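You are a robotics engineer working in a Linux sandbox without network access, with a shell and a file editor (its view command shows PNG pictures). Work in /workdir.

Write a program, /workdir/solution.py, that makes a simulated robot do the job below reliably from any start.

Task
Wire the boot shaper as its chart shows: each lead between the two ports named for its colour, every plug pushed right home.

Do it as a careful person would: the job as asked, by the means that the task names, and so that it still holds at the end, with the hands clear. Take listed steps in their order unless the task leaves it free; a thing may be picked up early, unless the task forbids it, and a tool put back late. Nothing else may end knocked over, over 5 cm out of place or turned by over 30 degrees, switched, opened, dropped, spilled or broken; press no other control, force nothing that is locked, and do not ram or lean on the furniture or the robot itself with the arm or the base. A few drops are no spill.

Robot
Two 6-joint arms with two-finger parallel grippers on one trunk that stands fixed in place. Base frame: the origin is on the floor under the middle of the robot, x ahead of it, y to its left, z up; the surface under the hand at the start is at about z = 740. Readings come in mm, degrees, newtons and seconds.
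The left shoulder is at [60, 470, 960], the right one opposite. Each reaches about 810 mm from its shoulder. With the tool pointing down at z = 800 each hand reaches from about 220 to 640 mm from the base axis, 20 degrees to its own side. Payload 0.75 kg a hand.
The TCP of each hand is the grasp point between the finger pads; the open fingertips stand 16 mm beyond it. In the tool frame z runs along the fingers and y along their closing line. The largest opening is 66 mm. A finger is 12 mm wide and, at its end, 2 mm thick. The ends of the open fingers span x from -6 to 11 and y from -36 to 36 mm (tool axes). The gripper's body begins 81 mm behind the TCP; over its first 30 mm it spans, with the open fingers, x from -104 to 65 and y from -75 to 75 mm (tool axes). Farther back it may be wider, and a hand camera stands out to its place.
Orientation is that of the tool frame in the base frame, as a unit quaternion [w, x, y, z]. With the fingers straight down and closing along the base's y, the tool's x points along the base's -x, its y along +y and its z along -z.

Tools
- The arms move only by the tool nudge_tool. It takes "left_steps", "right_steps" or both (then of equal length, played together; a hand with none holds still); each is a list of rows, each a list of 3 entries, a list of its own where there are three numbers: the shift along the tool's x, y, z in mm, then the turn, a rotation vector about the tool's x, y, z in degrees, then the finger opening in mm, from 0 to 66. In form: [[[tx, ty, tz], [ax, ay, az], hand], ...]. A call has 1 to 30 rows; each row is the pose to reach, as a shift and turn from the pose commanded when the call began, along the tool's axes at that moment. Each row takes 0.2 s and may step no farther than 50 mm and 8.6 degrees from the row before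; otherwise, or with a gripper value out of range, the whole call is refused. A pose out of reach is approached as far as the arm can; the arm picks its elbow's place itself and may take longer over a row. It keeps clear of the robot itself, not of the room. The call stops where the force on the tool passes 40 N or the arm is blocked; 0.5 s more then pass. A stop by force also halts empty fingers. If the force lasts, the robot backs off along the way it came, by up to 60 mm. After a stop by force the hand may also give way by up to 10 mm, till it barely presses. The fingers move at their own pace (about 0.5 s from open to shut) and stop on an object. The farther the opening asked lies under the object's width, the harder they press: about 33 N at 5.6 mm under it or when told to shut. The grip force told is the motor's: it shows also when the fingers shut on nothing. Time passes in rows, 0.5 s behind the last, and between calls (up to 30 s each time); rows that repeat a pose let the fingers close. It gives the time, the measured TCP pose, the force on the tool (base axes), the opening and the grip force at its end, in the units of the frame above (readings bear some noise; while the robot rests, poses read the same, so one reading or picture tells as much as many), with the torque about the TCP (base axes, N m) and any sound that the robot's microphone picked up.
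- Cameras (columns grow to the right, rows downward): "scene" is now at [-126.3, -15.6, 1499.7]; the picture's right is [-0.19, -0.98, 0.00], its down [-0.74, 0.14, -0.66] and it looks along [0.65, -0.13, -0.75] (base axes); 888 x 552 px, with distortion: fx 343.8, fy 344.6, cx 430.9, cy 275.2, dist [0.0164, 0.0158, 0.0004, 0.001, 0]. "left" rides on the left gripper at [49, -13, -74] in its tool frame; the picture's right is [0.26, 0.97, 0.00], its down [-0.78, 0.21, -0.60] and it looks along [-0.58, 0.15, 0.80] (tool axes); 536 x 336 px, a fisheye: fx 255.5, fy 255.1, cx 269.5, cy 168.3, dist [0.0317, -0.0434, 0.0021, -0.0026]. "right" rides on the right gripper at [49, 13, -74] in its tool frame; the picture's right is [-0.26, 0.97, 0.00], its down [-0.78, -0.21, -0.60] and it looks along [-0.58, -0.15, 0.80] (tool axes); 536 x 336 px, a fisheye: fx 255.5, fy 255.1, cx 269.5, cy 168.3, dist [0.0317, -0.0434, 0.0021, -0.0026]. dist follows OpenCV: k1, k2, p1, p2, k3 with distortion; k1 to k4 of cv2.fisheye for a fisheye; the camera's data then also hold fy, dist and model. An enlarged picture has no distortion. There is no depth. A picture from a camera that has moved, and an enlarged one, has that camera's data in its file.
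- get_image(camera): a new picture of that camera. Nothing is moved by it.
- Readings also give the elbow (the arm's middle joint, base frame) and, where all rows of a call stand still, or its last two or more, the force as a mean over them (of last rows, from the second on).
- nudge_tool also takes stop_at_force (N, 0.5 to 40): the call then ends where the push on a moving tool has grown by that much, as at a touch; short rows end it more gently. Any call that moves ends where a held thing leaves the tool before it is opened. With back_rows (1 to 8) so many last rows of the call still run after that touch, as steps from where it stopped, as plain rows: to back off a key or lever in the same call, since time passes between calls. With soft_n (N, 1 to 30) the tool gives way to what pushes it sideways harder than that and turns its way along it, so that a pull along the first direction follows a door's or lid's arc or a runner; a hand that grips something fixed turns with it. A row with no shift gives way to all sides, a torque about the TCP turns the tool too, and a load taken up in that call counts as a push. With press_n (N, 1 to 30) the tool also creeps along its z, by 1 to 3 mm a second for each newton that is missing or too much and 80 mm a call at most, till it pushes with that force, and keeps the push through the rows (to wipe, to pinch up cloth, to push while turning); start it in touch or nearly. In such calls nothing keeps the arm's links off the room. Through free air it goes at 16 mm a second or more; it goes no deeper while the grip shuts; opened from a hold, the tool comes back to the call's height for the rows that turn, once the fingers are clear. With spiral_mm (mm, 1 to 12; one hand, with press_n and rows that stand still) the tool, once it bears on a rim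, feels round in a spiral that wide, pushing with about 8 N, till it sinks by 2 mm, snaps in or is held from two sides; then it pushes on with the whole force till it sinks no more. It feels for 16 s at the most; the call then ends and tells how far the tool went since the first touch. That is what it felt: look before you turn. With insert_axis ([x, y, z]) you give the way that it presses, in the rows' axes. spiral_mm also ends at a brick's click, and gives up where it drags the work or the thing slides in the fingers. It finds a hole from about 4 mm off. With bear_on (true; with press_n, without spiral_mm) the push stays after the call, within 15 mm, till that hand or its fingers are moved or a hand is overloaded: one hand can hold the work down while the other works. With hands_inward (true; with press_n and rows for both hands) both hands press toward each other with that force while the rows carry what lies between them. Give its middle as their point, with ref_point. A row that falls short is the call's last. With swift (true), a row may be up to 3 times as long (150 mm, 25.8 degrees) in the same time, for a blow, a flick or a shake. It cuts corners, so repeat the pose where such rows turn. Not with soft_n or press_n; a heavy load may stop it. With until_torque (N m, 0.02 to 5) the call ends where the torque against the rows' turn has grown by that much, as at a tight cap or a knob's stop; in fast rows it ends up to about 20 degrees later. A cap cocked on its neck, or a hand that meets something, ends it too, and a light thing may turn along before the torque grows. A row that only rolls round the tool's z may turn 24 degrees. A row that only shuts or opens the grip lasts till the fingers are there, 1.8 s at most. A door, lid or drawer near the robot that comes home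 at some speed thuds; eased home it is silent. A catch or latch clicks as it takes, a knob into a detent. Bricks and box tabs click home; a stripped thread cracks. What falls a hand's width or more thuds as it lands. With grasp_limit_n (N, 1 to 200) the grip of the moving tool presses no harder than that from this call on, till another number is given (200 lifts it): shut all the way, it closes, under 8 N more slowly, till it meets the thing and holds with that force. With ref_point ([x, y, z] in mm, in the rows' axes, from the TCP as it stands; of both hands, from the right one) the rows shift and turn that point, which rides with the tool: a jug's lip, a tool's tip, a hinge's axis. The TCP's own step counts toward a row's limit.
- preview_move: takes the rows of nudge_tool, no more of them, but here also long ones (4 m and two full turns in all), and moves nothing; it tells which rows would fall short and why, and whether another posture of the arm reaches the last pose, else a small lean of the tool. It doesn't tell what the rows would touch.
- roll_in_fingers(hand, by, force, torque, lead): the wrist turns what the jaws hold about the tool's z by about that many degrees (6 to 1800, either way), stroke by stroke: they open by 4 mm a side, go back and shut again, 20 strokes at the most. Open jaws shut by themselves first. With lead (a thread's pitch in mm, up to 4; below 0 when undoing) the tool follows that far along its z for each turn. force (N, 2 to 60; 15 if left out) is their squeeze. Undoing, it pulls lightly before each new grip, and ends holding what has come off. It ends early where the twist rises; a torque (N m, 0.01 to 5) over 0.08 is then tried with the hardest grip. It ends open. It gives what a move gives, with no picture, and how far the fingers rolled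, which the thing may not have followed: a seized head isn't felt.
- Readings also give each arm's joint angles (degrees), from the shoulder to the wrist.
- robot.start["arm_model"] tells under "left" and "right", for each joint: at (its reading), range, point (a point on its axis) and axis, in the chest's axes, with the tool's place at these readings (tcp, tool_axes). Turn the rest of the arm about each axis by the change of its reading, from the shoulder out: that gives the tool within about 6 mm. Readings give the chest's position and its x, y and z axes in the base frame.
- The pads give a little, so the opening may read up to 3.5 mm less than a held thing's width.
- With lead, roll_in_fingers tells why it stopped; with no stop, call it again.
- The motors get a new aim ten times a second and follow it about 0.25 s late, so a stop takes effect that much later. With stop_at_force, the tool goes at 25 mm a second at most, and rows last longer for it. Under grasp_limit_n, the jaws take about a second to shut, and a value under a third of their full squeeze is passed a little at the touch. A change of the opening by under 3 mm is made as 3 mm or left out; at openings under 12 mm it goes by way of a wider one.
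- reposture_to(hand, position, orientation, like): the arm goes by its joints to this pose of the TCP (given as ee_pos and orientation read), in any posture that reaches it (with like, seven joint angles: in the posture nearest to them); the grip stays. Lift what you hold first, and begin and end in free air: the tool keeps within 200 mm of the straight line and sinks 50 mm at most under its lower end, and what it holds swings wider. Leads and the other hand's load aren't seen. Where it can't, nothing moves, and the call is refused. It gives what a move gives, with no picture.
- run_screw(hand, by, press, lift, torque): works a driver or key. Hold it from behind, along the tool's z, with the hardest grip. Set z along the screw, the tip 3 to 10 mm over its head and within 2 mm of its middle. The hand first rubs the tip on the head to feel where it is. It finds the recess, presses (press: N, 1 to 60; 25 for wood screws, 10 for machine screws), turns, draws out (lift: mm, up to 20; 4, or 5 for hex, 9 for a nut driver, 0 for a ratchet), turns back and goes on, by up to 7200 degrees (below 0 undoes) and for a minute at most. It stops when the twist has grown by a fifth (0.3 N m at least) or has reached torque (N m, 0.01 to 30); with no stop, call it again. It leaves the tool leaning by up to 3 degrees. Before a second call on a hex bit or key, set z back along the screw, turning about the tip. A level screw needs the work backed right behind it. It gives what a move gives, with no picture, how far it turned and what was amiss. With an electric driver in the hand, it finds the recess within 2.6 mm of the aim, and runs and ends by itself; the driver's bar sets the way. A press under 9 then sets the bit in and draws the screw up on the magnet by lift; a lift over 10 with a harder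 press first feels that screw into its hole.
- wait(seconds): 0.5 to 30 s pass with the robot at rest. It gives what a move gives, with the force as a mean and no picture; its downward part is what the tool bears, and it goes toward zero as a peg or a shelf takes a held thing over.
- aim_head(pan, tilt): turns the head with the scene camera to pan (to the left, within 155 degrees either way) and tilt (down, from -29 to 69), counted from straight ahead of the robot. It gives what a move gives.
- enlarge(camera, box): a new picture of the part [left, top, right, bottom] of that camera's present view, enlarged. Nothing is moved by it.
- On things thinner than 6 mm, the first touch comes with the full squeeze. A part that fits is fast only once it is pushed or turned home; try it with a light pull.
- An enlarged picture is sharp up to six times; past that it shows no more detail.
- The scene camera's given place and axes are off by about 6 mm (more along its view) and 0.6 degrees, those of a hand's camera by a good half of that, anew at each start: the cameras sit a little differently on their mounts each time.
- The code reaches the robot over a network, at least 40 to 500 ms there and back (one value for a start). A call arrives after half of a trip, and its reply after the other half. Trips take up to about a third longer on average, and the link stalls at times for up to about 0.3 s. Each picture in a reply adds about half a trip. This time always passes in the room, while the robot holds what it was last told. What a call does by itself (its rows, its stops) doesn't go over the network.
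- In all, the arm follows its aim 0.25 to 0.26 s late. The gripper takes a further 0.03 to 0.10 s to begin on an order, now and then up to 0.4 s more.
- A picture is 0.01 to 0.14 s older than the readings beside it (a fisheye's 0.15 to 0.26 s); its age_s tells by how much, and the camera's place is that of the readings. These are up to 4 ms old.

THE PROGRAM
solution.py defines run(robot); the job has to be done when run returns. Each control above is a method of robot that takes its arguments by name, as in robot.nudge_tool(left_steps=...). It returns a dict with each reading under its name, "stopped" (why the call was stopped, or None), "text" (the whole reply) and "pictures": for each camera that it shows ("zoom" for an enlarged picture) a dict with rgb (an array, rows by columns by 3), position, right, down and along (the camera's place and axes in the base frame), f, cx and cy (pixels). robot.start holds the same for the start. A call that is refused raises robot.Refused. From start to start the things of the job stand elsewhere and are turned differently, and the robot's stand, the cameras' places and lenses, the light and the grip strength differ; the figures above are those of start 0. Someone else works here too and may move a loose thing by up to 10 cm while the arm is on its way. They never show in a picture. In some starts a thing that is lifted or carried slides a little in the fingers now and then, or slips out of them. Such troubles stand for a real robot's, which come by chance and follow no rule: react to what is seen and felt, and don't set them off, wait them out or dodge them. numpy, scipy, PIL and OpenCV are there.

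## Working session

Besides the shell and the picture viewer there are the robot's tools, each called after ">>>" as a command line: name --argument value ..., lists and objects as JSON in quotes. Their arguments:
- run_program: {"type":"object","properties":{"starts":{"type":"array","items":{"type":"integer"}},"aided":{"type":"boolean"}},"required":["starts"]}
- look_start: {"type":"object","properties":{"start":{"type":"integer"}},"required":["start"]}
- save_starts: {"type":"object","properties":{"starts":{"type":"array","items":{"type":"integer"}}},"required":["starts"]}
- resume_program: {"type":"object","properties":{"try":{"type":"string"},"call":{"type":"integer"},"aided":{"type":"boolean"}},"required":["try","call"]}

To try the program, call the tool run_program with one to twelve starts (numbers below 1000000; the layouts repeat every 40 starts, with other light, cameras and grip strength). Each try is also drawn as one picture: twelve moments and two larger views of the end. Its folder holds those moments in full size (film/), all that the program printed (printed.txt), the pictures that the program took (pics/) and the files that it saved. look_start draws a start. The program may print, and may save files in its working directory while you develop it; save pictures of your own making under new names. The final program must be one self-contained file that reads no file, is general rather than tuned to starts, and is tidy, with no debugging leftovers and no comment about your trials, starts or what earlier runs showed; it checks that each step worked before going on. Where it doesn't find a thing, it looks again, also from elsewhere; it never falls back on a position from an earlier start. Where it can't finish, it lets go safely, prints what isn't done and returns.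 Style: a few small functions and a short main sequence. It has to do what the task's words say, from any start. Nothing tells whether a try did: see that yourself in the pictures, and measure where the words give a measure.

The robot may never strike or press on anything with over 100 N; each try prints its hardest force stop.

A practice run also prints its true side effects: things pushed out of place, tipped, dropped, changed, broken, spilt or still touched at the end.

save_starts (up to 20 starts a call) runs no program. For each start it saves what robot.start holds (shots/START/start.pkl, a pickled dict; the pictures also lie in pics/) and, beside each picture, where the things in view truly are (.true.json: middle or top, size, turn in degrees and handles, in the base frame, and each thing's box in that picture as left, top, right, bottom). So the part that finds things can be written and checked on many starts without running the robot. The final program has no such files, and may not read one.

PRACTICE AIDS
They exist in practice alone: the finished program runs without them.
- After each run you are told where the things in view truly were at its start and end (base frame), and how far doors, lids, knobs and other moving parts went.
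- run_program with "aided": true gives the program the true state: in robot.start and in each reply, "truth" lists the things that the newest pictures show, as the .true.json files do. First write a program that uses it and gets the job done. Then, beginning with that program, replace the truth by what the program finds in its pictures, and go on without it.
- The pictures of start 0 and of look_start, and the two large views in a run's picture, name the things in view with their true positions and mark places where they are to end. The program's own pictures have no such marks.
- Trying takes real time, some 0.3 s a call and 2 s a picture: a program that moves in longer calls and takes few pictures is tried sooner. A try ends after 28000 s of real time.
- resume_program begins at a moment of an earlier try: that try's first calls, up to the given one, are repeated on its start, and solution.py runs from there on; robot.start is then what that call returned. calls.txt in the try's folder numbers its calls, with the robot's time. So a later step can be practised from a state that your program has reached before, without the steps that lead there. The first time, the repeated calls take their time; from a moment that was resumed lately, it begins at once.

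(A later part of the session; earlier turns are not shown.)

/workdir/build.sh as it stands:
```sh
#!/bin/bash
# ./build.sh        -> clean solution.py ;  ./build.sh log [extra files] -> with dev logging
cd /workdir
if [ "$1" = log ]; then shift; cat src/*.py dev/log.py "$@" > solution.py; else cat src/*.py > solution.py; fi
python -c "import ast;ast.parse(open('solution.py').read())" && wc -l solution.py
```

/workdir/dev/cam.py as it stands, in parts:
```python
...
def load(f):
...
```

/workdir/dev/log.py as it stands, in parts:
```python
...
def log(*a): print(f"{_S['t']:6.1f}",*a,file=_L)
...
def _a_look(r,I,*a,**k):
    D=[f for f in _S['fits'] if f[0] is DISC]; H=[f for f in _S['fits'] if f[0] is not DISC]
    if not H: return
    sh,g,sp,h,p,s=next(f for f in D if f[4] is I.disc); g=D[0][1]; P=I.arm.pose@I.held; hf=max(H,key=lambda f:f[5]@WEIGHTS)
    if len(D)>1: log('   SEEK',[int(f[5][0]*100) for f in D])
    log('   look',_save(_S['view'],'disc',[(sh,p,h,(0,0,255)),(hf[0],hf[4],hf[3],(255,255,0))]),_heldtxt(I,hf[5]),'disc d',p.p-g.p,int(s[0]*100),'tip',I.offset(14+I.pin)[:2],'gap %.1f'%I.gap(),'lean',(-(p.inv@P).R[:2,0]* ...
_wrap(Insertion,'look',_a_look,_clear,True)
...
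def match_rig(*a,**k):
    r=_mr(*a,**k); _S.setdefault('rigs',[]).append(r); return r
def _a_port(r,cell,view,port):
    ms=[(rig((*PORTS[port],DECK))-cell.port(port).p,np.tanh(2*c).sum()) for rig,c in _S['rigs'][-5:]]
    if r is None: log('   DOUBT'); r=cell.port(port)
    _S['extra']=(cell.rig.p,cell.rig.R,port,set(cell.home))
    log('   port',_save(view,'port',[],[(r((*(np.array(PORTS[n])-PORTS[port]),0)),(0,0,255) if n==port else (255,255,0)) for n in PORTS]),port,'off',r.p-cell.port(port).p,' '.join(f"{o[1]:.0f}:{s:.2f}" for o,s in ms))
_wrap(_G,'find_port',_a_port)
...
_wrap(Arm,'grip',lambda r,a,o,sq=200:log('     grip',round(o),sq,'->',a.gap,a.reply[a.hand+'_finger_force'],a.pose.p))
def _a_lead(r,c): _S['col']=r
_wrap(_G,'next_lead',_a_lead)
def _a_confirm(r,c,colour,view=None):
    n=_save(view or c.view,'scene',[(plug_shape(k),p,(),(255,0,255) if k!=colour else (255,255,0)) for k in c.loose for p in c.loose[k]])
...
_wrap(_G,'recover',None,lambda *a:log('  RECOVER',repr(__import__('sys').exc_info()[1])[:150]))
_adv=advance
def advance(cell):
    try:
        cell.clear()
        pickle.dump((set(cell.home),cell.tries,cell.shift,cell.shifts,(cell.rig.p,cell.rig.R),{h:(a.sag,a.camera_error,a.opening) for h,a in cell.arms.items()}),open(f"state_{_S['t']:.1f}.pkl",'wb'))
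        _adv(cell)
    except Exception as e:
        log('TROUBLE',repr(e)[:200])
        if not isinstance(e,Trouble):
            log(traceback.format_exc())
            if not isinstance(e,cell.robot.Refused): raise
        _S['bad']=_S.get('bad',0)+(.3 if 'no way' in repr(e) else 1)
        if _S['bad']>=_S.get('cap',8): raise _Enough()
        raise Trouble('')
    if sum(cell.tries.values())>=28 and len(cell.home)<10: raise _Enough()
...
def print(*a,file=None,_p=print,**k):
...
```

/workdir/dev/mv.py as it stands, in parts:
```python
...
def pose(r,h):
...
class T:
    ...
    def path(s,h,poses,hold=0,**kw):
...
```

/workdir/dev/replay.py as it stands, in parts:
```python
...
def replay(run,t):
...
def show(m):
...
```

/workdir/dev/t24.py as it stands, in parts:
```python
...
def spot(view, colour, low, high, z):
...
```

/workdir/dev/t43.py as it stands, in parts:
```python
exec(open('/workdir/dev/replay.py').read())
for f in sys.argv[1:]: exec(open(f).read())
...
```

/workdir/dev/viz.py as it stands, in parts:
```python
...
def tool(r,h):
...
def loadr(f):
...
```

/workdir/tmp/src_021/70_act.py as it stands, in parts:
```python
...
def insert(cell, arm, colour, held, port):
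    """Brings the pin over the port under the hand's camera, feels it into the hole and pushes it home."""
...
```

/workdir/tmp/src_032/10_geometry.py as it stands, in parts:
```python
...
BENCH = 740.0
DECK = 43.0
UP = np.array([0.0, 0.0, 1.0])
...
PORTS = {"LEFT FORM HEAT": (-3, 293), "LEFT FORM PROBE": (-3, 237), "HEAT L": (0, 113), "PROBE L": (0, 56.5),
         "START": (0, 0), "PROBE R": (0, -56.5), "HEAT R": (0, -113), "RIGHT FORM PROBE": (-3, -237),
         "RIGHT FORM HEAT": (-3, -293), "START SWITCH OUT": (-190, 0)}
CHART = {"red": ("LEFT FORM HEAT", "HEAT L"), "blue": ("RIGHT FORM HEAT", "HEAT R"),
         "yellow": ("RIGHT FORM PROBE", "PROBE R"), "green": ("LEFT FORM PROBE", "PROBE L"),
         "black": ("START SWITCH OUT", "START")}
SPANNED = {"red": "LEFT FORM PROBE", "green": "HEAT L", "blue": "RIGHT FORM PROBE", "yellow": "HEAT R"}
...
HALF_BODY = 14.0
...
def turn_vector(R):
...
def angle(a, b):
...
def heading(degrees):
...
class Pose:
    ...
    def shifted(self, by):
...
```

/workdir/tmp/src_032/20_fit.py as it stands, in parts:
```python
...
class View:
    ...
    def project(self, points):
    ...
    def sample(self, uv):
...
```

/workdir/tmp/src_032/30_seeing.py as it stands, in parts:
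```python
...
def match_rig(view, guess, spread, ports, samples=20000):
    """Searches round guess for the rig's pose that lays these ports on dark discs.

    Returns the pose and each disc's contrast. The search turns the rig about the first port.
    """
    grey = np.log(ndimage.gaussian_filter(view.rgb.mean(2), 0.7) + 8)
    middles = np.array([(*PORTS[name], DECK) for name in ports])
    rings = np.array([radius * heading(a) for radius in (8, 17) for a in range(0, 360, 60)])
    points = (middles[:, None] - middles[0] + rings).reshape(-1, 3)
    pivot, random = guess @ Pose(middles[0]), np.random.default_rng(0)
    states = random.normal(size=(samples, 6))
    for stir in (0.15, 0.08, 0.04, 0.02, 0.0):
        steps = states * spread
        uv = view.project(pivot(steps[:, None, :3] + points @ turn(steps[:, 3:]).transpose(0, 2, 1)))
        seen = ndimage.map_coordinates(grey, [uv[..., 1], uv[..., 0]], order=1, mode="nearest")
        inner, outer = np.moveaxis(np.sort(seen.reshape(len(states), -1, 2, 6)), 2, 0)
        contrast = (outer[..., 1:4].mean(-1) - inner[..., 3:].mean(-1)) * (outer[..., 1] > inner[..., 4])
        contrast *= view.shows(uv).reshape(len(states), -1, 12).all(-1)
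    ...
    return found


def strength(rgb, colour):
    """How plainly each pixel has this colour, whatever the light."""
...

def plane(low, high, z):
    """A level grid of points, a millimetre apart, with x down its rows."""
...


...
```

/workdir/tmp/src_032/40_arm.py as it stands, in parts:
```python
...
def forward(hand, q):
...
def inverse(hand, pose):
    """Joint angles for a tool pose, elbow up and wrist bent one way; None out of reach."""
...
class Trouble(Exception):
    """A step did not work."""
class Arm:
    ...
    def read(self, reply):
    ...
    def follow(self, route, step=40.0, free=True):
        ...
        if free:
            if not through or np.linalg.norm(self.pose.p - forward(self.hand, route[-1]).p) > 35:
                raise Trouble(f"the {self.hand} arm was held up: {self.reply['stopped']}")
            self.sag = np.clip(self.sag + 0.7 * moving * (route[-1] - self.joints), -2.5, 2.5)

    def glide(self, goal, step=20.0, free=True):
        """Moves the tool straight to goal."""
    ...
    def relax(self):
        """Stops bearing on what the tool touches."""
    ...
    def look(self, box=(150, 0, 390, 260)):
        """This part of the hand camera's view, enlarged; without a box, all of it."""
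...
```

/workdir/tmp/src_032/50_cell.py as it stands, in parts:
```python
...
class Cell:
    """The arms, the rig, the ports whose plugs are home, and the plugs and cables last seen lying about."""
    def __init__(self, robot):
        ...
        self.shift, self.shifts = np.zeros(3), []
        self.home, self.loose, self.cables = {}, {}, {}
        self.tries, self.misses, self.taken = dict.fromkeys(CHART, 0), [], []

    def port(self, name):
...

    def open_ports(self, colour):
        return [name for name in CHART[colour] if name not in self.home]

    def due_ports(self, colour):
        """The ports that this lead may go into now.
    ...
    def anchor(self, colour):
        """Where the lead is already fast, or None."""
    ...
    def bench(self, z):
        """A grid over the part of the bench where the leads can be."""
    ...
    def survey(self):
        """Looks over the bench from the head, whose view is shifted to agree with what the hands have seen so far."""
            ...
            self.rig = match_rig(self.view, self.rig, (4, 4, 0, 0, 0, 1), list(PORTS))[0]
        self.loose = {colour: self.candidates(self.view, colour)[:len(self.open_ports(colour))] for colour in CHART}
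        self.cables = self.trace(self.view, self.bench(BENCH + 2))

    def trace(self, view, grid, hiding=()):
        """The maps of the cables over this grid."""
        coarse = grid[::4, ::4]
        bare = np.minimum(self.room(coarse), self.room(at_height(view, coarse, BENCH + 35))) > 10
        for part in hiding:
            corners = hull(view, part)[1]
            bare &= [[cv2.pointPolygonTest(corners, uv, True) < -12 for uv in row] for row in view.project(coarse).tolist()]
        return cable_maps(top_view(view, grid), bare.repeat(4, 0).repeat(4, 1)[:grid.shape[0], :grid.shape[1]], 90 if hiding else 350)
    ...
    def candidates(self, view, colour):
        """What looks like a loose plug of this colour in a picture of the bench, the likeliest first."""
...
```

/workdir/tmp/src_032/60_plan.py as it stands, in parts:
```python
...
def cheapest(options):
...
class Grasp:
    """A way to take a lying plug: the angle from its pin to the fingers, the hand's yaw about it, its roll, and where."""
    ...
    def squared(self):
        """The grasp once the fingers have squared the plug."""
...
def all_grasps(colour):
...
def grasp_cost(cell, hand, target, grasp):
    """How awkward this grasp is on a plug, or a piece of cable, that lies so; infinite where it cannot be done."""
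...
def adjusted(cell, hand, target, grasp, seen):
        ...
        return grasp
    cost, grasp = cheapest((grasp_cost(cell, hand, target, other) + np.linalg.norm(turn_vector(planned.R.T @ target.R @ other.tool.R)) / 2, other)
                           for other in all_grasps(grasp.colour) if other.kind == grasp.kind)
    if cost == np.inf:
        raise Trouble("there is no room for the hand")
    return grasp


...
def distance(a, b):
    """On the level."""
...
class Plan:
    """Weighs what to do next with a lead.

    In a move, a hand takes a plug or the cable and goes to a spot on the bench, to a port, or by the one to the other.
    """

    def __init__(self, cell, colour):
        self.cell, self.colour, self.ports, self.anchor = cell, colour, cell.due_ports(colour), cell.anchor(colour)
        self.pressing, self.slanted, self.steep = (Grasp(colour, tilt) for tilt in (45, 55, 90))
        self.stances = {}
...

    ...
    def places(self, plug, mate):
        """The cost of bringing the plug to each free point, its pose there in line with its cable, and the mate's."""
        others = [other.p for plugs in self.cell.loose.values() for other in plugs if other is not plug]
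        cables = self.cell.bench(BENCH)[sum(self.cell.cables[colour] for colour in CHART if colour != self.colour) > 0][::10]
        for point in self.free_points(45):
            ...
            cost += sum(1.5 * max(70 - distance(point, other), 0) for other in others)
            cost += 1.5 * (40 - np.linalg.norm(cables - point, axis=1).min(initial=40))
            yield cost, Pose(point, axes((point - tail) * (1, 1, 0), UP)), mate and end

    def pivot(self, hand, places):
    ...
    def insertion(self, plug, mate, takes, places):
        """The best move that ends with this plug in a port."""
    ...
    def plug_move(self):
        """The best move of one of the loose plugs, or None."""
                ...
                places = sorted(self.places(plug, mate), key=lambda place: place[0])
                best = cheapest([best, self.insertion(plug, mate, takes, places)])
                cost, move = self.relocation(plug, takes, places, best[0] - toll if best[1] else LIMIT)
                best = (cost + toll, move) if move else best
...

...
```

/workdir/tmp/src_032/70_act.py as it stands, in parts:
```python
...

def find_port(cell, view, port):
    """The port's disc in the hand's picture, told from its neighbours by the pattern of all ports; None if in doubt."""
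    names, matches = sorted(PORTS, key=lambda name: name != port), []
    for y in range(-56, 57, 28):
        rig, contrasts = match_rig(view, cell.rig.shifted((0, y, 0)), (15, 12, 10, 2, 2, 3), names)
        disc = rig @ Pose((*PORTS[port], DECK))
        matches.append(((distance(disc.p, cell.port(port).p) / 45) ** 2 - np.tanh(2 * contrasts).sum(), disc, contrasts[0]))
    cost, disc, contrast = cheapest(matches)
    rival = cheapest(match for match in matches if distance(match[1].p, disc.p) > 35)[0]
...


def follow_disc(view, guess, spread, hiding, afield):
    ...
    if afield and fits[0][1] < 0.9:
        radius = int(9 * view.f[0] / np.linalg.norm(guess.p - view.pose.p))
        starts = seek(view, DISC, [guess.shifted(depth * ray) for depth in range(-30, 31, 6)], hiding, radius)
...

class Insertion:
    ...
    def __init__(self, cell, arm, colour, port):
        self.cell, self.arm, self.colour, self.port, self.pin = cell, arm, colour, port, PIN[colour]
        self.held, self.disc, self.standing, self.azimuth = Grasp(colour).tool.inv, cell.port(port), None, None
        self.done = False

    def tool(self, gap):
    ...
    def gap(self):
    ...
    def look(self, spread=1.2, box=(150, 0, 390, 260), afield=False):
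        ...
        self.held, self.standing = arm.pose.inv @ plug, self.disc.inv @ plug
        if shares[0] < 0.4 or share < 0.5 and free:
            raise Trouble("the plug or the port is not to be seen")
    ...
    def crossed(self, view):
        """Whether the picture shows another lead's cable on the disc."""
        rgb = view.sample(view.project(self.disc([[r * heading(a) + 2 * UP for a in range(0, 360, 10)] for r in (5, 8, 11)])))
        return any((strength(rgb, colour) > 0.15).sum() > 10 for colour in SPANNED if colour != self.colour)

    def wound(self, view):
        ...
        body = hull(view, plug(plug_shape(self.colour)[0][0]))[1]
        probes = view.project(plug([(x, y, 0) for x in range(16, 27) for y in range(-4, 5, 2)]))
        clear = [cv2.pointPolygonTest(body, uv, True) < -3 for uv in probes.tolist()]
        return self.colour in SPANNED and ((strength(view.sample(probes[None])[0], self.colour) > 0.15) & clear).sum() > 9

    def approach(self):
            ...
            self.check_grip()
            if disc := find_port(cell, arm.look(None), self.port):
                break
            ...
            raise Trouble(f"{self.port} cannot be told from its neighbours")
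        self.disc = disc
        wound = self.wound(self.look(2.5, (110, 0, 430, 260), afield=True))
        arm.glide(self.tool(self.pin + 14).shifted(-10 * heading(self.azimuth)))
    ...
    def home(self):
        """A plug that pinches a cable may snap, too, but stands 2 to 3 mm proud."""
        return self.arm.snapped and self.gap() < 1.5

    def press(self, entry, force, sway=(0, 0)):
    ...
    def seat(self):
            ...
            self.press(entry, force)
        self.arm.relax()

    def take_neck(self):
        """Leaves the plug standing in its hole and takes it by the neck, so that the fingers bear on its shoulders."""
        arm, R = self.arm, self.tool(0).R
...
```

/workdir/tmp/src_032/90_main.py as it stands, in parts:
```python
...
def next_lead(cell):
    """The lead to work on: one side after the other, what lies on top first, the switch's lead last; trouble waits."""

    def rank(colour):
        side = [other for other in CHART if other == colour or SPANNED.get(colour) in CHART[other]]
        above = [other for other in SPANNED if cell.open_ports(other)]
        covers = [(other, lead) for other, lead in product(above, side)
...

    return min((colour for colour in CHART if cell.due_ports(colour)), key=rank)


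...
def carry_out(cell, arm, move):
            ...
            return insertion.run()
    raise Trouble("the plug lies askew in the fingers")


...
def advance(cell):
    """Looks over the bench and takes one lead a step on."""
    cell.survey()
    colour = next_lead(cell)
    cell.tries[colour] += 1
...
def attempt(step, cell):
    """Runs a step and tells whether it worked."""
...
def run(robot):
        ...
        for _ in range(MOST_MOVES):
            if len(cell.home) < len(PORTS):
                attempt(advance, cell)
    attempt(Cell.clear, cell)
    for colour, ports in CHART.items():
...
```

```bash
cd /workdir && cat > tmp/e1.py <<'E'
import sys; sys.path.insert(0,'dev'); from ed import sub
# sag guard
sub('40','''            if not through or np.linalg.norm(self.pose.p - forward(self.hand, route[-1]).p) > 35:
                raise Trouble(f"the {self.hand} arm was held up: {self.reply['stopped']}")
            self.sag = np.clip(self.sag + 0.7 * moving * (route[-1] - self.joints), -2.5, 2.5)
''','''            if not through or np.linalg.norm(self.pose.p - forward(self.hand, route[-1]).p) > 35:
                raise Trouble(f"the {self.hand} arm was held up")
            if "out of reach" not in self.reply["text"] and np.abs(route[-1] - self.joints).max() < 4:
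                self.sag = np.clip(self.sag + 0.7 * moving * (route[-1] - self.joints), -2.5, 2.5)
''')
sub('60','''    cost, grasp = cheapest((grasp_cost(cell, hand, target, other) + np.linalg.norm(turn_vector(planned.R.T @ target.R @ other.tool.R)) / 2, other)
                           for other in all_grasps(grasp.colour) if other.kind == grasp.kind)
    if cost == np.inf:
        raise Trouble("there is no room for the hand")
    return grasp
''','''    options = []
    for other in all_grasps(grasp.colour):
        if other.kind == grasp.kind and (cost := grasp_cost(cell, hand, target, other)) < np.inf:
            change = np.abs(inverse(hand, target @ other.tool) - inverse(hand, planned)).max()
            options += [(cost + change / 2, other)] * (change < 70)
    if not options:
        raise Trouble("there is no room for the hand")
    return cheapest(options)[1]
''')
# covered ports
sub('30','''def plane(low, high, z):''','''def colour_count(view, points, colour):
    """How many of these points the picture shows in this colour."""
    return (strength(view.sample(view.project(points).reshape(1, -1, 2)), colour) > 0.15).sum()


def rings(*radii):
    """Points round the middle of a port, at the height of a cable that lies there."""
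    return np.array([radius * heading(a) + 2 * UP for radius in radii for a in range(0, 360, 10)])


def plane(low, high, z):''')
sub('30','''    rings = np.array([radius * heading(a) for radius in (8, 17) for a in range(0, 360, 60)])
    points = (middles[:, None] - middles[0] + rings).reshape(-1, 3)''','''    probes = np.array([radius * heading(a) for radius in (8, 17) for a in range(0, 360, 60)])
    points = (middles[:, None] - middles[0] + probes).reshape(-1, 3)''')
sub('70','''        rgb = view.sample(view.project(self.disc([[r * heading(a) + 2 * UP for a in range(0, 360, 10)] for r in (5, 8, 11)])))
        return any((strength(rgb, colour) > 0.15).sum() > 10 for colour in SPANNED if colour != self.colour)
''','''        return any(colour_count(view, self.disc(rings(5, 8, 11)), colour) > 10 for colour in SPANNED if colour != self.colour)
''')
sub('70','''        probes = view.project(plug([(x, y, 0) for x in range(16, 27) for y in range(-4, 5, 2)]))
        clear = [cv2.pointPolygonTest(body, uv, True) < -3 for uv in probes.tolist()]
        return self.colour in SPANNED and ((strength(view.sample(probes[None])[0], self.colour) > 0.15) & clear).sum() > 9
''','''        probes = plug([(x, y, 0) for x in range(16, 27) for y in range(-4, 5, 2)])
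        clear = [cv2.pointPolygonTest(body, uv, True) < -3 for uv in view.project(probes).tolist()]
        return self.colour in SPANNED and sum(clear) > 9 and colour_count(view, probes[clear], self.colour) > 9
''')
sub('50','''        self.home, self.loose, self.cables = {}, {}, {}
        self.tries, self.misses, self.taken = dict.fromkeys(CHART, 0), [], []
''','''        self.home, self.covered, self.loose, self.cables = {}, {}, {}, {}
        self.tries, self.clearings = dict.fromkeys(CHART, 0), dict.fromkeys(CHART, 0)
        self.misses, self.taken, self.bad_spots = [], [], []
''')
sub('50','''        self.cables = self.trace(self.view, self.bench(BENCH + 2))
''','''        self.cables = self.trace(self.view, self.bench(BENCH + 2))
        self.covered = {port: colour for port, colour in product(PORTS, SPANNED) if self.covers(colour, port)}

    def covers(self, colour, port):
        """Whether this lead, fast at one end, lies on another's open port and may yet be moved off it."""
        movable = len(self.open_ports(colour)) == 1 and self.clearings[colour] < 3
        free = port not in self.home and port not in CHART[colour]
        return movable and free and colour_count(self.view, self.port(port)(rings(4, 8, 12, 16)), colour) > 2
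''')
sub('60','''        self.cell, self.colour, self.ports, self.anchor = cell, colour, cell.due_ports(colour), cell.anchor(colour)
''','''        due = [port for port in cell.due_ports(colour) if port not in cell.covered]
        self.cell, self.colour, self.anchor = cell, colour, cell.anchor(colour)
        self.ports, self.waiting = due or cell.open_ports(colour), not due
''')
sub('60','''    In a move, a hand takes a plug or the cable and goes to a spot on the bench, to a port, or by the one to the other.
''','''    In a move, a hand takes a plug or the cable and goes to a spot on the bench, to a port, or by the one to the other.
    A lead that has to wait for its port is only drawn away from the ports that it covers.
''')
sub('60','''        others = [other.p for plugs in self.cell.loose.values() for other in plugs if other is not plug]
''','''        others = [other.p for plugs in self.cell.loose.values() for other in plugs if other is not plug] + self.cell.bad_spots
        covered = [self.cell.port(port).p for port, colour in self.cell.covered.items() if colour == self.colour and self.waiting]
''')
sub('60','''            cost += 1.5 * (40 - np.linalg.norm(cables - point, axis=1).min(initial=40))
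''','''            cost += 1.5 * (40 - np.linalg.norm(cables - point, axis=1).min(initial=40))
            cost += sum(4 * max(105 - angle((point - tail) * (1, 1, 0), port - tail), 0) for port in covered)
''')
sub('60','''                best = cheapest([best, self.insertion(plug, mate, takes, places)])
''','''                best = best if self.waiting else cheapest([best, self.insertion(plug, mate, takes, places)])
''')
sub('90','''    """The lead to work on: one side after the other, what lies on top first, the switch's lead last; trouble waits."""
''','''    """The lead to work on: one side after the other, what lies on top first, the switch's lead last; trouble waits.

    Where another lead lies on its port, that one is seen to first.
    """
''')
sub('90','''    return min((colour for colour in CHART if cell.due_ports(colour)), key=rank)
''','''    first = min((colour for colour in CHART if cell.due_ports(colour)), key=rank)
    in_the_way = [cell.covered.get(port) for port in cell.due_ports(first)]
    if all(in_the_way):
        cell.clearings[in_the_way[0]] += 1
        return in_the_way[0]
    return first
''')
sub('90','''    raise Trouble("the plug lies askew in the fingers")
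''','''    cell.bad_spots.append(spot.p)
    raise Trouble("the plug lies askew in the fingers")
''')
# port bias
sub('70','''def find_port(cell, view, port):
    """The port's disc in the hand's picture, told from its neighbours by the pattern of all ports; None if in doubt."""
    names, matches = sorted(PORTS, key=lambda name: name != port), []
    for y in range(-56, 57, 28):
        rig, contrasts = match_rig(view, cell.rig.shifted((0, y, 0)), (15, 12, 10, 2, 2, 3), names)
        disc = rig @ Pose((*PORTS[port], DECK))
        matches.append(((distance(disc.p, cell.port(port).p) / 45) ** 2 - np.tanh(2 * contrasts).sum(), disc, contrasts[0]))
''','''def find_port(view, port, guess):
    """The port's disc in the hand's picture, told from its neighbours by the pattern of all ports; None if in doubt."""
    names, place, matches = sorted(PORTS, key=lambda name: name != port), Pose((*PORTS[port], DECK)), []
    for y in range(-56, 57, 28):
        rig, contrasts = match_rig(view, guess.shifted((0, y, 0)) @ place.inv, (15, 12, 10, 2, 2, 3), names)
        disc = rig @ place
        matches.append(((distance(disc.p, guess.p) / 45) ** 2 - np.tanh(2 * contrasts).sum(), disc, contrasts[0]))
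''')
sub('70','radius = int(9 * view.f[0]','radius = int(12 * view.f[0]')
sub('70','''        self.held, self.disc, self.standing, self.azimuth = Grasp(colour).tool.inv, cell.port(port), None, None
        self.done = False
''','''        self.held, self.disc = Grasp(colour).tool.inv, cell.expect(arm, port)
        self.standing = self.azimuth = self.proud = self.error = None
        self.done = False
''')
sub('70','if disc := find_port(cell, arm.look(None), self.port):','if disc := find_port(arm.look(None), self.port, self.disc):')
sub('70','''        self.disc = disc
''','''        self.disc, self.error = disc, disc.p - cell.port(self.port).p
''')
sub('50','''    def open_ports(self, colour):''','''    def expect(self, arm, name):
        """Where this arm, whose readings are off, will find the port, going by those in the same row that it has filled."""
        errors = [filled.error for filled in self.home.values()
                  if filled.arm is arm and abs(PORTS[filled.port][0] - PORTS[name][0]) < 50]
        return self.port(name).shifted(np.sum(errors, 0) / (len(errors) + 0.3))

    def open_ports(self, colour):''')
# gap
sub('70','''        if shares[0] < 0.4 or share < 0.5 and free:''','''        crossing = np.linalg.pinv(np.column_stack([plug.R[:, 0], view.pose.p - self.disc.p])) @ (view.pose.p - plug.p)
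        self.proud = max(self.gap(), crossing[0] - HALF_BODY)
        if shares[0] < 0.4 or share < 0.5 and free:''')
sub('70','''        """A plug that pinches a cable may snap, too, but stands 2 to 3 mm proud."""
        return self.arm.snapped and self.gap() < 1.5
''','''        """A plug that pinches a cable may snap, too, but stands proud. A black one is hard to tell from its disc."""
        return self.arm.snapped and self.proud < (2.7 if self.colour == "black" else 1.5)
''')
sub('70','''                self.arm.relax()
                self.look(2.5)
        if self.gap() < 0.6 * self.pin:''','''                self.arm.relax()
                if self.gap() < self.pin + 8:
                    self.look(2.5)
        if self.gap() < 0.6 * self.pin:''')
sub('dev/log.py','''def _a_port(r,cell,view,port):
''','''def _a_port(r,view,port,guess):
    cell=_S['cell']
''')
sub('dev/log.py',"port,'off',r.p-cell.port(port).p,","port,'off',r.p-cell.port(port).p,'exp',guess.p-cell.port(port).p,")
sub('dev/log.py',"'gap %.1f'%I.gap(),","'gap %.1f'%I.gap(),'pr %.1f'%(I.proud or 0),")
sub('dev/log.py',"def _a_lead(r,c): _S['col']=r","def _a_lead(r,c):\n    _S['col']=r\n    if c.covered: log('   covered',c.covered,c.clearings[r],'WAITING'*(not [p for p in c.due_ports(r) if p not in c.covered]))")
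E
python tmp/e1.py && ./build.sh log
cat > dev/t52.py <<'E'
exec(open('/workdir/dev/viz.py').read())
from multiprocessing import Pool
OWNER={p:c for c in CHART for p in CHART[c]}
def job(d):
    out=[];cov=[]; L=open(d+'/log.txt').read().split('\n'); home=set(); rig=None
    for i,l in enumerate(L):
        p=l.split()
        if len(p)<3: continue
        if p[1]=='INSERTED': home.add(l.split('INSERTED ')[1].split(' True')[0].split(' False')[0])
        if p[1]=='SURVEY':
            v,_=loadr(f'{d}/{p[2]}')
            if rig is None:
                st=pickle.load(open(sorted(glob.glob(d+'/state_*'),key=lambda f:float(f.split('_')[-1][:-4]))[0],'rb')); rig=match_rig(v,Pose(*st[4]),(4,4,0,0,0,1),list(PORTS))[0]; cam=v.pose.p
            R=rig.shifted(v.pose.p-cam)
            for port in PORTS:
                P=R@Pose((*PORTS[port],DECK)); c=OWNER[port]
                if c!='black': out.append((d[5:],p[2],port,port in home,colour_count(v,P(list(product((-4,),(-3,0,3),range(6,27,4)))),c)))
                for c in SPANNED:
                    if port not in home and port not in CHART[c] and sum(q in home for q in CHART[c])==1:
                        n=colour_count(v,P(rings(4,8,12,16)),c)
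                        plan=next((x for x in L[i:i+14] if 'PLAN' in x),'')
                        if n and plan.strip().endswith(' '+port): cov.append((d[5:],p[2],c,port,n))
    return out,cov
if __name__=='__main__':
    res=Pool(2).map(job,sorted(glob.glob('runs/03[02]_*'))); out=sum((r[0] for r in res),[])
    print('home',np.bincount([r[4] for r in out if r[3]])); print('open',np.bincount([r[4] for r in out if not r[3]]))
    print([r for r in out if r[3] and r[4]<8][:10])
    for r in sum((r[1] for r in res),[]): print(*r)
E
python dev/t52.py
```

```text
1670 solution.py
home [   0    1    8    2    0    0   19    3    0    8    3   15   32   28   39   22   10   45 1144]
open [1103    0    5    0    0    1    0    0    0    1    0    0    0    0    0    0    0    0    7]
[('030_start19', 'v081', 'HEAT L', True, np.int64(2)), ('030_start20', 'v092', 'HEAT R', True, np.int64(6)), ('030_start20', 'v103', 'HEAT R', True, np.int64(7)), ('030_start20', 'v103', 'RIGHT FORM PROBE', True, np.int64(3)), ('030_start20', 'v115', 'RIGHT FORM PROBE', True, np.int64(3)), ('030_start20', 'v125', 'RIGHT FORM PROBE', True, np.int64(2)), ('032_start26', 'v044', 'LEFT FORM PROBE', True, np.int64(6)), ('032_start26', 'v056', 'LEFT FORM PROBE', True, np.int64(6)), ('032_start26', 'v083', 'LEFT FORM PROBE', True, np.int64(6)), ('032_start26', 'v098', 'LEFT FORM PROBE', True, np.int64(6))]
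030_start13 v027 blue PROBE R 33
030_start13 v070 red PROBE L 51
030_start14 v064 blue RIGHT FORM PROBE 1
030_start15 v013 blue RIGHT FORM PROBE 46
030_start17 v014 red PROBE L 7
030_start19 v028 red LEFT FORM PROBE 26
030_start19 v081 red LEFT FORM PROBE 6
030_start19 v118 blue RIGHT FORM PROBE 7
030_start23 v026 red LEFT FORM PROBE 47
030_start24 v053 red LEFT FORM PROBE 38
030_start24 v059 red LEFT FORM PROBE 38
030_start24 v100 blue RIGHT FORM PROBE 47
030_start24 v124 yellow RIGHT FORM HEAT 10
032_start26 v031 red LEFT FORM PROBE 53
032_start27 v074 red LEFT FORM PROBE 53
032_start28 v027 red LEFT FORM PROBE 51
032_start33 v030 red LEFT FORM PROBE 49
032_start33 v070 red LEFT FORM PROBE 29
032_start34 v064 red PROBE L 4
032_start37 v024 red LEFT FORM PROBE 14
032_start37 v031 red LEFT FORM PROBE 13
032_start37 v039 red LEFT FORM PROBE 14
032_start38 v081 red LEFT FORM PROBE 7
```

```bash
cd /workdir && sed -i 's/product((-4,),(-3,0,3),range(6,27,4))/product((-4,),range(-12,13,3),range(2,35,4))/; s/^    for r in sum((r\[1\].*$//' dev/t52.py && python dev/t52.py | cut -c1-400; grep -c "pop" runs/03[02]_*/log.txt | grep -v ":0"; grep -B3 -A1 "pop" runs/032*/log.txt | grep -E "pop|DRAWN|push" | cut -c1-150
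```

```text
home [  0   0   0   0   0   0   0   0   0   0   0   0   0   0   0   2   0   0   0   0   0   0   0   0   0   0   2   6  11   8   6   6   1   5  14   9  12  16  12  21  21  33
  65 103  90  89  49  50  83  48  57  85  67  55  64  75  81  44  38  13  15  12   5   1   2   2   0   0   0   1]
open [1100    2    0    0    0    1    0    0    0    0    0    0    0    0    0    0    0    0    5    0    0    0    1    0    0    0    0    1    0    0    0    0    0
    0    0    0    0    0    0    0    0    0    0    0    0    0    0    0    0    0    0    0    0    0    6    1]
[]
runs/030_start13/log.txt:28
runs/030_start16/log.txt:1
runs/030_start19/log.txt:5
runs/030_start20/log.txt:1
runs/030_start21/log.txt:11
runs/030_start23/log.txt:2
runs/030_start24/log.txt:2
runs/032_start32/log.txt:2
runs/032_start32/log.txt-1013.4     push [ 0  0 21] err [ 1.2 -0.9  5.2] F [-4.8, 1.0, -19.5] g 11.4
runs/032_start32/log.txt:1019.5      ! heard: pop
runs/032_start32/log.txt-1019.5     push [ 0  0 25] err [  9.1 -12.2  51.5] F [0.4, 1.2, -7.1] g 11.4
runs/032_start32/log.txt-1169.8     push [ 0  0 21] err [0.5 0.  2. ] F [0.0, -7.1, -22.5] g 11.0
runs/032_start32/log.txt-1175.8     push [ 0  0 25] err [ 0.6 -0.5  5.1] F [-1.4, -6.7, -23.6] g 11.4
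runs/032_start32/log.txt:1177.5      ! heard: pop
```

```bash
cd /workdir && cat > tmp/e2.py <<'E'
import sys; sys.path.insert(0,'dev'); from ed import sub
sub('50','''        self.loose = {colour: self.candidates(self.view, colour)[:len(self.open_ports(colour))] for colour in CHART}
''','''        self.home = {port: filled for port, filled in self.home.items() if self.holds(port, filled.colour)}
        self.loose = {colour: self.candidates(self.view, colour)[:len(self.open_ports(colour))] for colour in CHART}
''')
sub('50','''    def covers(self, colour, port):''','''    def holds(self, port, colour):
        """Whether the plug still stands in its port, as far as the head can tell."""
        patch = list(product([-4], range(-12, 13, 3), range(2, 35, 4)))
        return colour == "black" or colour_count(self.view, self.port(port)(patch), colour) > 4

    def covers(self, colour, port):''')
sub('90','''    """Looks over the bench and takes one lead a step on."""
    cell.survey()
    colour''','''    """Takes one lead a step on."""
    colour''')
sub('90','''            if len(cell.home) < len(PORTS):
                attempt(advance, cell)
''','''            if attempt(Cell.survey, cell):
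                if len(cell.home) == len(PORTS):
                    break
                attempt(advance, cell)
''')
sub('dev/log.py',"        cell.clear()\n        pickle","        pickle")
sub('dev/log.py',"_adv=advance\n","""_sv=Cell.survey
def _survey(c):
    h=set(c.home)
    try: _sv(c)
    except Exception as e: log('TROUBLE survey',repr(e)[:200]); raise
    if h-set(c.home): log('LOST',h-set(c.home))
Cell.survey=_survey
_adv=advance
""")
E
python tmp/e2.py; cat dev/replay.py; python dev/sum.py -v runs/032_start26 | head -8; ls runs/032_start26/state*
```

```text
# replay(run, t): Cell as at the survey of that time
exec(open('/workdir/dev/viz.py').read())
import re,sys,time
yaw=lambda p:int(np.degrees(np.arctan2(p.R[1,0],p.R[0,0])))
F=lambda p:p and f"({p.p[0]:.0f},{p.p[1]:.0f},{p.p[2]:.0f} y{yaw(p)})"
class Rb: pass
def replay(run,t):
    d='/workdir/runs/'+run; st=min(glob.glob(d+'/state_*'),key=lambda f:abs(float(f.split('_')[-1][:-4])-t)); t=float(st.split('_')[-1][:-4])
    line=next(l for l in open(d+'/log.txt') if ' SURVEY ' in l and float(l.split()[0])>=t-.05); p=line.split()
    rb=Rb(); rb.start=pickle.load(open('/workdir/shots/0/start.pkl','rb')); c=Cell(rb)
    c.home,c.tries,c.shift,c.shifts,rig,_=pickle.load(open(st,'rb'))[:6]; c.rig=Pose(*rig)
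    if c.shifts: c.rig=c.rig.shifted(np.median(c.shifts,0)*(1,1,0)-c.shift)
    c.view=loadr(f'{d}/{p[2]}')[0]; col=p[3]
    c.loose={k:c.candidates(c.view,k)[:len(c.open_ports(k))] for k in CHART}; c.cables=c.trace(c.view,c.bench(BENCH+2))
    c.loose[col]=[Pose((x,y,z),about(2,a)) for x,y,z,a in (map(float,m) for m in re.findall(r'\((-?\d+),(-?\d+),(\d+) y(-?\d+)',line))]
    return c,col
def show(m):
    if m is None: return 'None'
    if m.grasp.kind is None: return f'{m.hand} SWEEP {F(m.target)} c{m.grasp.cost} z{(m.target@m.grasp.tool).R[:,2]} -> {F(m.spot@m.grasp.tool.inv)}'
    g=m.grasp; return f"{m.hand} {'CABLE ' if m.by_cable else ''}{F(m.target)} t{g.tilt}/{g.turned} r{g.rear} c{g.cost:.0f} -> {F(m.spot and m.spot@g.squared.tool.inv)} {m.port}"
== runs/032_start26 10/10 D13 R P11 R!* P14 D13 D110dsn! D21 D11 P13 P11a P11 | 1159.2 END real 2361
   15 v003 red L (459,166 y-72) t55/0 c0 -> HEAT L OK e1 p3
   100 v015 gre L (334,-135 y90) t55/180 c26 -> (456,116 y78)
   172 v018 gre L (453,107 y72) t90/0 c0 -> (342,203 y62 p10) PROBE L OK e1 p1
   268 v028 gre R (463,-89 y-144) t55/180 c26 -> (497,23 y-108) !! the fingers closed to 0.0 mm [40N] !! the right arm was held up: stopped in row 5 (right hand): th
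   321 v031 gre L (462,-74 y-150) t90/0 c45 -> (429,143 y-103 p10) LEFTF PROBE OK e1 p4
   431 v044 red L (460,320 y84) t55/0 c0 -> LEFTF HEAT OK e1 p3
   515 v056 blu R (485,-412 y-78) t55/0 c0 -> HEAT R DRAWN True SWEEP NECK OK e1 p10
runs/032_start26/state_100.3.pkl
runs/032_start26/state_1062.7.pkl
runs/032_start26/state_15.1.pkl
runs/032_start26/state_172.2.pkl
runs/032_start26/state_267.6.pkl
runs/032_start26/state_321.1.pkl
runs/032_start26/state_431.4.pkl
runs/032_start26/state_514.9.pkl
runs/032_start26/state_668.6.pkl
runs/032_start26/state_762.6.pkl
runs/032_start26/state_833.1.pkl
runs/032_start26/state_939.4.pkl
```

```bash
cd /workdir && cat > dev/t53.py <<'E'
exec(open('/workdir/dev/replay.py').read())
exec(open('/workdir/src/90_main.py').read())
cases=[('030_start13','v027'),('030_start13','v070'),('030_start15','v013'),('030_start17','v014'),('030_start19','v028'),('030_start23','v026'),('030_start24','v053'),('030_start24','v100'),('030_start24','v124'),('032_start26','v031'),('032_start27','v074'),('032_start28','v027'),('032_start33','v030'),('032_start34','v064'),('032_start37','v024'),('032_start38','v081')]
def job(case):
    run,v=case; L=[l for l in open(f'runs/{run}/log.txt') if ' SURVEY ' in l]; l=next(l for l in L if f'SURVEY {v}' in l)
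    sts=sorted(float(f.split('_')[-1][:-4]) for f in glob.glob(f'runs/{run}/state_*')); t=max(s for s in sts if s<=float(l.split()[0])+.05)
    c,col=replay(run,t); c.home=dict.fromkeys(c.home); c.rig=match_rig(c.view,c.rig,(4,4,0,0,0,1),list(PORTS))[0]
    c.covered={port: colour for port, colour in product(PORTS, SPANNED) if c.covers(colour, port)}
    lead=next_lead(c); t0=time.time(); P=Plan(c,lead); m=P.plug_move() if c.loose[lead] else None
    a=c.anchor(lead)
    return f"{run[4:]} {v} {c.covered} {col}->{lead} wait={P.waiting} {show(m)} rel {None if not(m and m.spot and a is not None) else ((m.spot@m.grasp.squared.tool.inv).p-a)[:2].round()} {time.time()-t0:.0f}s"
from multiprocessing import Pool
for r in Pool(2).map(job,cases): print(r)
E
python dev/t53.py
```

```text
multiprocessing.pool.RemoteTraceback: 
"""
Traceback (most recent call last):
  File "/workdir/dev/t53.py", line 9, in job
    lead=next_lead(c); t0=time.time(); P=Plan(c,lead); m=P.plug_move() if c.loose[lead] else None
                                                         ~~~~~~~~~~~^^
  File "/workdir/src/60_plan.py", line 240, in plug_move
    places = sorted(self.places(plug, mate), key=lambda place: place[0])
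  File "/workdir/src/60_plan.py", line 178, in places
    cables = self.cell.bench(BENCH)[sum(self.cell.cables[colour] for colour in CHART if colour != self.colour) > 0][::10]
             ~~~~~~~~~~~~~~~~~~~~~~^^^^^^^^^^^^^^^^^^^^^^^^^^^^^^^^^^^^^^^^^^^^^^^^^^^^^^^^^^^^^^^^^^^^^^^^^^^^^^^^
IndexError: boolean index did not match indexed array along axis 0; size of axis is 433 but size of corresponding boolean axis is 434
"""

The above exception was the direct cause of the following exception:

Traceback (most recent call last):
  File "/workdir/dev/t53.py", line 13, in <module>
    for r in Pool(2).map(job,cases): print(r)
             ~~~~~~~~~~~^^^^^^^^^^^
IndexError: boolean index did not match indexed array along axis 0; size of axis is 433 but size of corresponding boolean axis is 434
```

```bash
cd /workdir && sed -i 's/^    c.covered=/    c.cables=c.trace(c.view,c.bench(BENCH+2)); c.covered=/' dev/t53.py && python dev/t53.py
```

```text
start13 v027 {'PROBE R': 'blue'} yellow->blue wait=False right (440,-62,748 y-174) t90/0 r3 c64 -> (336,5,752 y99) RIGHT FORM HEAT rel [-147.   13.] 0s
start13 v070 {'PROBE L': 'red'} green->green wait=False left (322,6,746 y59) t90/0 r3 c0 -> (313,305,751 y118) LEFT FORM PROBE rel None 1s
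start15 v013 {'RIGHT FORM PROBE': 'blue'} yellow->yellow wait=False right (457,-448,746 y-66) t55/0 r3 c0 -> None PROBE R rel None 1s
start17 v014 {'PROBE L': 'red'} green->green wait=False left (304,-75,746 y90) t72/180 r3 c26 -> (388,279,746 y82) None rel None 2s
start19 v028 {'LEFT FORM PROBE': 'red'} green->red wait=True left (368,331,748 y102) t90/0 r3 c0 -> (314,131,748 y-169) None rel [-168.  -33.] 0s
start23 v026 {'LEFT FORM PROBE': 'red', 'PROBE R': 'green'} green->red wait=True left (503,417,748 y156) t72/180 r3 c45 -> (429,76,748 y-139) None rel [-110.  -93.] 0s
start24 v053 {'LEFT FORM PROBE': 'red'} green->red wait=True left (418,108,748 y162) t90/180 r3 c0 -> (383,30,748 y-167) None rel [-154.  -33.] 0s
start24 v100 {'RIGHT FORM PROBE': 'blue'} yellow->yellow wait=False right (252,-419,746 y-114) t55/0 r3 c13 -> None PROBE R rel None 0s
start24 v124 {'RIGHT FORM HEAT': 'yellow'} blue->yellow wait=False right (373,-425,746 y162) t55/0 r3 c0 -> None PROBE R rel None 0s
start26 v031 {'LEFT FORM PROBE': 'red', 'PROBE R': 'green'} green->red wait=True left (462,327,748 y78) t90/0 r3 c0 -> (428,84,748 y-167) None rel [-153.  -33.] 0s
start27 v074 {'LEFT FORM PROBE': 'red'} green->red wait=True left (434,115,748 y-149) t90/180 r3 c0 -> (437,48,748 y-150) None rel [-112.  -63.] 0s
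start28 v027 {'LEFT FORM PROBE': 'red', 'PROBE R': 'green'} green->red wait=True left (437,327,748 y108) t90/180 r3 c0 -> (433,83,748 y-168) None rel [-155.  -33.] 0s
start33 v030 {'LEFT FORM PROBE': 'red'} green->red wait=True left (421,384,748 y102) t72/0 r3 c0 -> (395,167,748 y-179) None rel [-198.   -3.] 0s
start34 v064 {} green->green wait=False right (313,-433,746 y-96) t55/0 r3 c0 -> None PROBE L rel None 1s
start37 v024 {'LEFT FORM PROBE': 'red'} green->red wait=True left (402,363,748 y114) t90/0 r-24 c40 -> (314,127,748 y-168) None rel [-167.  -33.] 0s
start38 v081 {'LEFT FORM PROBE': 'red'} green->red wait=True left (447,462,748 y89) t72/180 r3 c0 -> (423,106,748 y-125) None rel [-109. -153.] 0s
```

```bash
cd /workdir && ./build.sh && awk 'length>120' solution.py | wc -l && awk 'length>120 {print FILENAME": "FNR": "length}' src/* | wc -l; python -m pyflakes solution.py 2>&1 | head; for f in src/*; do awk -v f=${f:4:2} 'length>120 {print f":"FNR":"length": "$0}' $f; done
```

```text
1532 solution.py
49
49
python3.13: No module named pyflakes
20:29:127:             tangential = np.stack([2 * k[2] * x * y + k[3] * (r2 + 2 * x * x), k[2] * (r2 + 2 * y * y) + 2 * k[3] * x * y], -1)
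20:39:121:         return cv2.remap(self.rgb, uv[..., 0], uv[..., 1], cv2.INTER_CUBIC, borderMode=cv2.BORDER_REPLICATE).clip(0, 255)
20:94:127:             if all(cv2.pointPolygonTest(c, (float(at[0]), float(at[1])), True) < -1.5 for j, c in enumerate(covers) if j != k):
20:95:123:                 rows.append(np.r_[corners[i] + t * (corners[i + 1] - corners[i]), sides[i, ::-1] * [1, -1] / length[i], k])
20:138:124:         J = np.column_stack([((view.project(moved(guess, (state + 0.01 * e) * spread)(points)) - uv) * normals).sum(1) * 100
20:160:122:         shares = np.array([(found[best][parts == k] > 0.5).sum() / max((parts == k).sum(), 1) for k in range(len(shape))])
30:87:140:             if score > 0.15 and all(np.linalg.norm(pose.p - other.p) > (30 if score < 0.6 * better else 16) for better, other in spots[:k])]
30:117:124:     """How well the body and the strain relief stand out from their ground, and how plainly the cable leaves at the back."""
30:123:127:     body, relief = (np.tanh(np.maximum(-np.diff(strength(rgb, name))[parts == k], 0) / 0.12).sum() / max((parts == k).sum(), 1)
30:138:124:     fits = [fit(view, shape, start, spread, hiding) for start in starts[:4]] if spread else [(start, 0) for start in starts]
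30:149:124:     """For each colour, a top view in which the stretches of its cable are numbered. Black counts on the bare bench only."""
30:157:133:         maps[colour] = np.where(np.bincount(stretches.ravel())[stretches] > (least_black if colour == "black" else 60), stretches, 0)
40:38:121:     wrist = np.degrees([np.arctan2(M[1, 0], -M[2, 0]), np.arccos(np.clip(M[0, 0], -1, 1)), np.arctan2(M[0, 1], M[0, 2])])
40:73:122:     knots = np.array([(*start, 0), (*start[:2], max(start[2], height), 0), (*end[:2], max(end[2], height), 1), (*end, 1)])
40:75:122:     rows = [row for m, n in pairwise(knots) for row in np.linspace(m, n, int(np.linalg.norm((n - m) * scale) + 1.99))[1:]]
40:142:130:         count = int(max(np.linalg.norm(goal.p - self.pose.p) / step, np.linalg.norm(turn_vector(self.pose.R.T @ goal.R)) / 5)) + 1
40:146:124:         """Lowers the tool along this line to the pose and on, step by step, until the bench holds it up; then eases off."""
40:161:121:         """Bears for a second on what is at this pose, leading each joint by what it yields to its share of the force."""
40:190:124:         tries = [fit(view, shape, self.pose @ Pose(shift), (3, 3, 3, 0.3, 0.3, 0.3), keep=lambda points: points[:, 2] > -12)
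50:49:124:         """Where this arm, whose readings are off, will find the port, going by those in the same row that it has filled."""
50:134:128:             self.shift, self.rig, self.wide.pose = self.shift + change, self.rig.shifted(change), self.wide.pose.shifted(change)
50:135:135:         corners = self.wide.project([(x, self.rig.p[1] + y, BENCH) for x in (PLATFORM_EDGE, self.rig.p[0] + 110) for y in (-600, 600)])
50:161:124:             bare &= [[cv2.pointPolygonTest(corners, uv, True) < -12 for uv in row] for row in view.project(coarse).tolist()]
50:162:134:         return cable_maps(top_view(view, grid), bare.repeat(4, 0).repeat(4, 1)[:grid.shape[0], :grid.shape[1]], 90 if hiding else 350)
50:166:124:         return sum(name == colour and np.linalg.norm(pose.p - other.p) < 15 and angle(pose.R[:, 0], other.R[:, 0]) <= within
60:20:122:     """A way to take a lying plug: the angle from its pin to the fingers, the hand's yaw about it, its roll, and where."""
60:69:136:     others = [other((x, 0, 0)) for colour, plugs in cell.loose.items() for other in plugs for x in range(-20, 11 + int(PIN[colour]), 10)
60:73:121:     return cost + grasp.cost + 4 * max(12 - rooms.min(), 0) + 25 * max(2 - rooms.min(), 0) + 6 * crowding + 120 * repeats
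60:176:126:         others = [other.p for plugs in self.cell.loose.values() for other in plugs if other is not plug] + self.cell.bad_spots
60:177:130:         covered = [self.cell.port(port).p for port, colour in self.cell.covered.items() if colour == self.colour and self.waiting]
60:178:125:         cables = self.cell.bench(BENCH)[sum(self.cell.cables[colour] for colour in CHART if colour != self.colour) > 0][::10]
60:195:121:                 taut = 0 if self.anchor is None else max(distance(place.p, self.anchor) + 0.6 * abs(yaw) - SLACK + 20, 0)
60:199:136:                     best = cheapest([best, (total + grasp_cost(self.cell, hand, laid, self.pressing), laid @ self.pressing.tool, port)])
60:216:124:             for kind, (cost, spot, port) in (("insertable", (onward, None, port)), ("pivotable", self.pivot(hand, places))):
60:225:136:             if cost + min(take[0] for take in takes) < best[0] and distance(place.p, plug.p) > 50 and self.within(place.p, TETHER + 10):
60:247:125:         """A move that takes the cable near an end that is hidden or hemmed in, and draws that end into the open; or None."""
60:257:126:         shifts = sorted((point - end for point in self.free_points(70) if distance(point, end) > 70), key=np.linalg.norm)[:12]
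60:261:123:                 laid, cost = piece.shifted(shift * (1, 1, 0)), far + take + 0.3 * np.linalg.norm(shift) + (90 - grasp.tilt)
60:262:147:                 if cost < best[0] and grasp.rear == BODY and (self.within(laid.p, 190) or not self.within(piece.p, distance(laid.p, self.anchor))):
60:263:146:                     best = cheapest([best, (cost + grasp_cost(cell, hand, laid, grasp), Move(hand, piece, grasp, laid @ grasp.tool, None, True))])
70:17:130:     guesses = [pose @ Pose(R=turn((roll, pitch, 0))) for depth, roll, pitch in ways for pose in swung(guess.shifted(depth * ray))]
70:91:122:     """The disc's pose and the share of its rim that is seen; where that is small, it may be looked for farther afield."""
70:130:132:         guesses = [arm.pose @ self.held @ Pose((-d, 0, d), about(1, pitch)) for d in (-6, 0, 6, 12) for pitch in range(-24, 25, 12)]
70:138:124:         """Follows the disc and the plug, which has either stayed in the fingers or stayed in the hole, in a new picture."""
70:141:126:         self.disc, share = follow_disc(view, self.disc, spread + 2, arm.fingers() + [plug(part) for part, _ in shape], afield)
70:155:126:         return any(colour_count(view, self.disc(rings(5, 8, 11)), colour) > 10 for colour in SPANNED if colour != self.colour)
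70:216:123:         """Whether the fingers have slid along the plug since they held it so, or would meet the deck before it is home."""
70:284:121:         """Enters the plug and seats it. Where it jams it is taken by the neck; where it stops just short, tried anew."""
90:20:135:                 len(cell.open_ports(colour)), sum(other not in side for other, _ in covers), sum(lead == colour for _, lead in covers))
```

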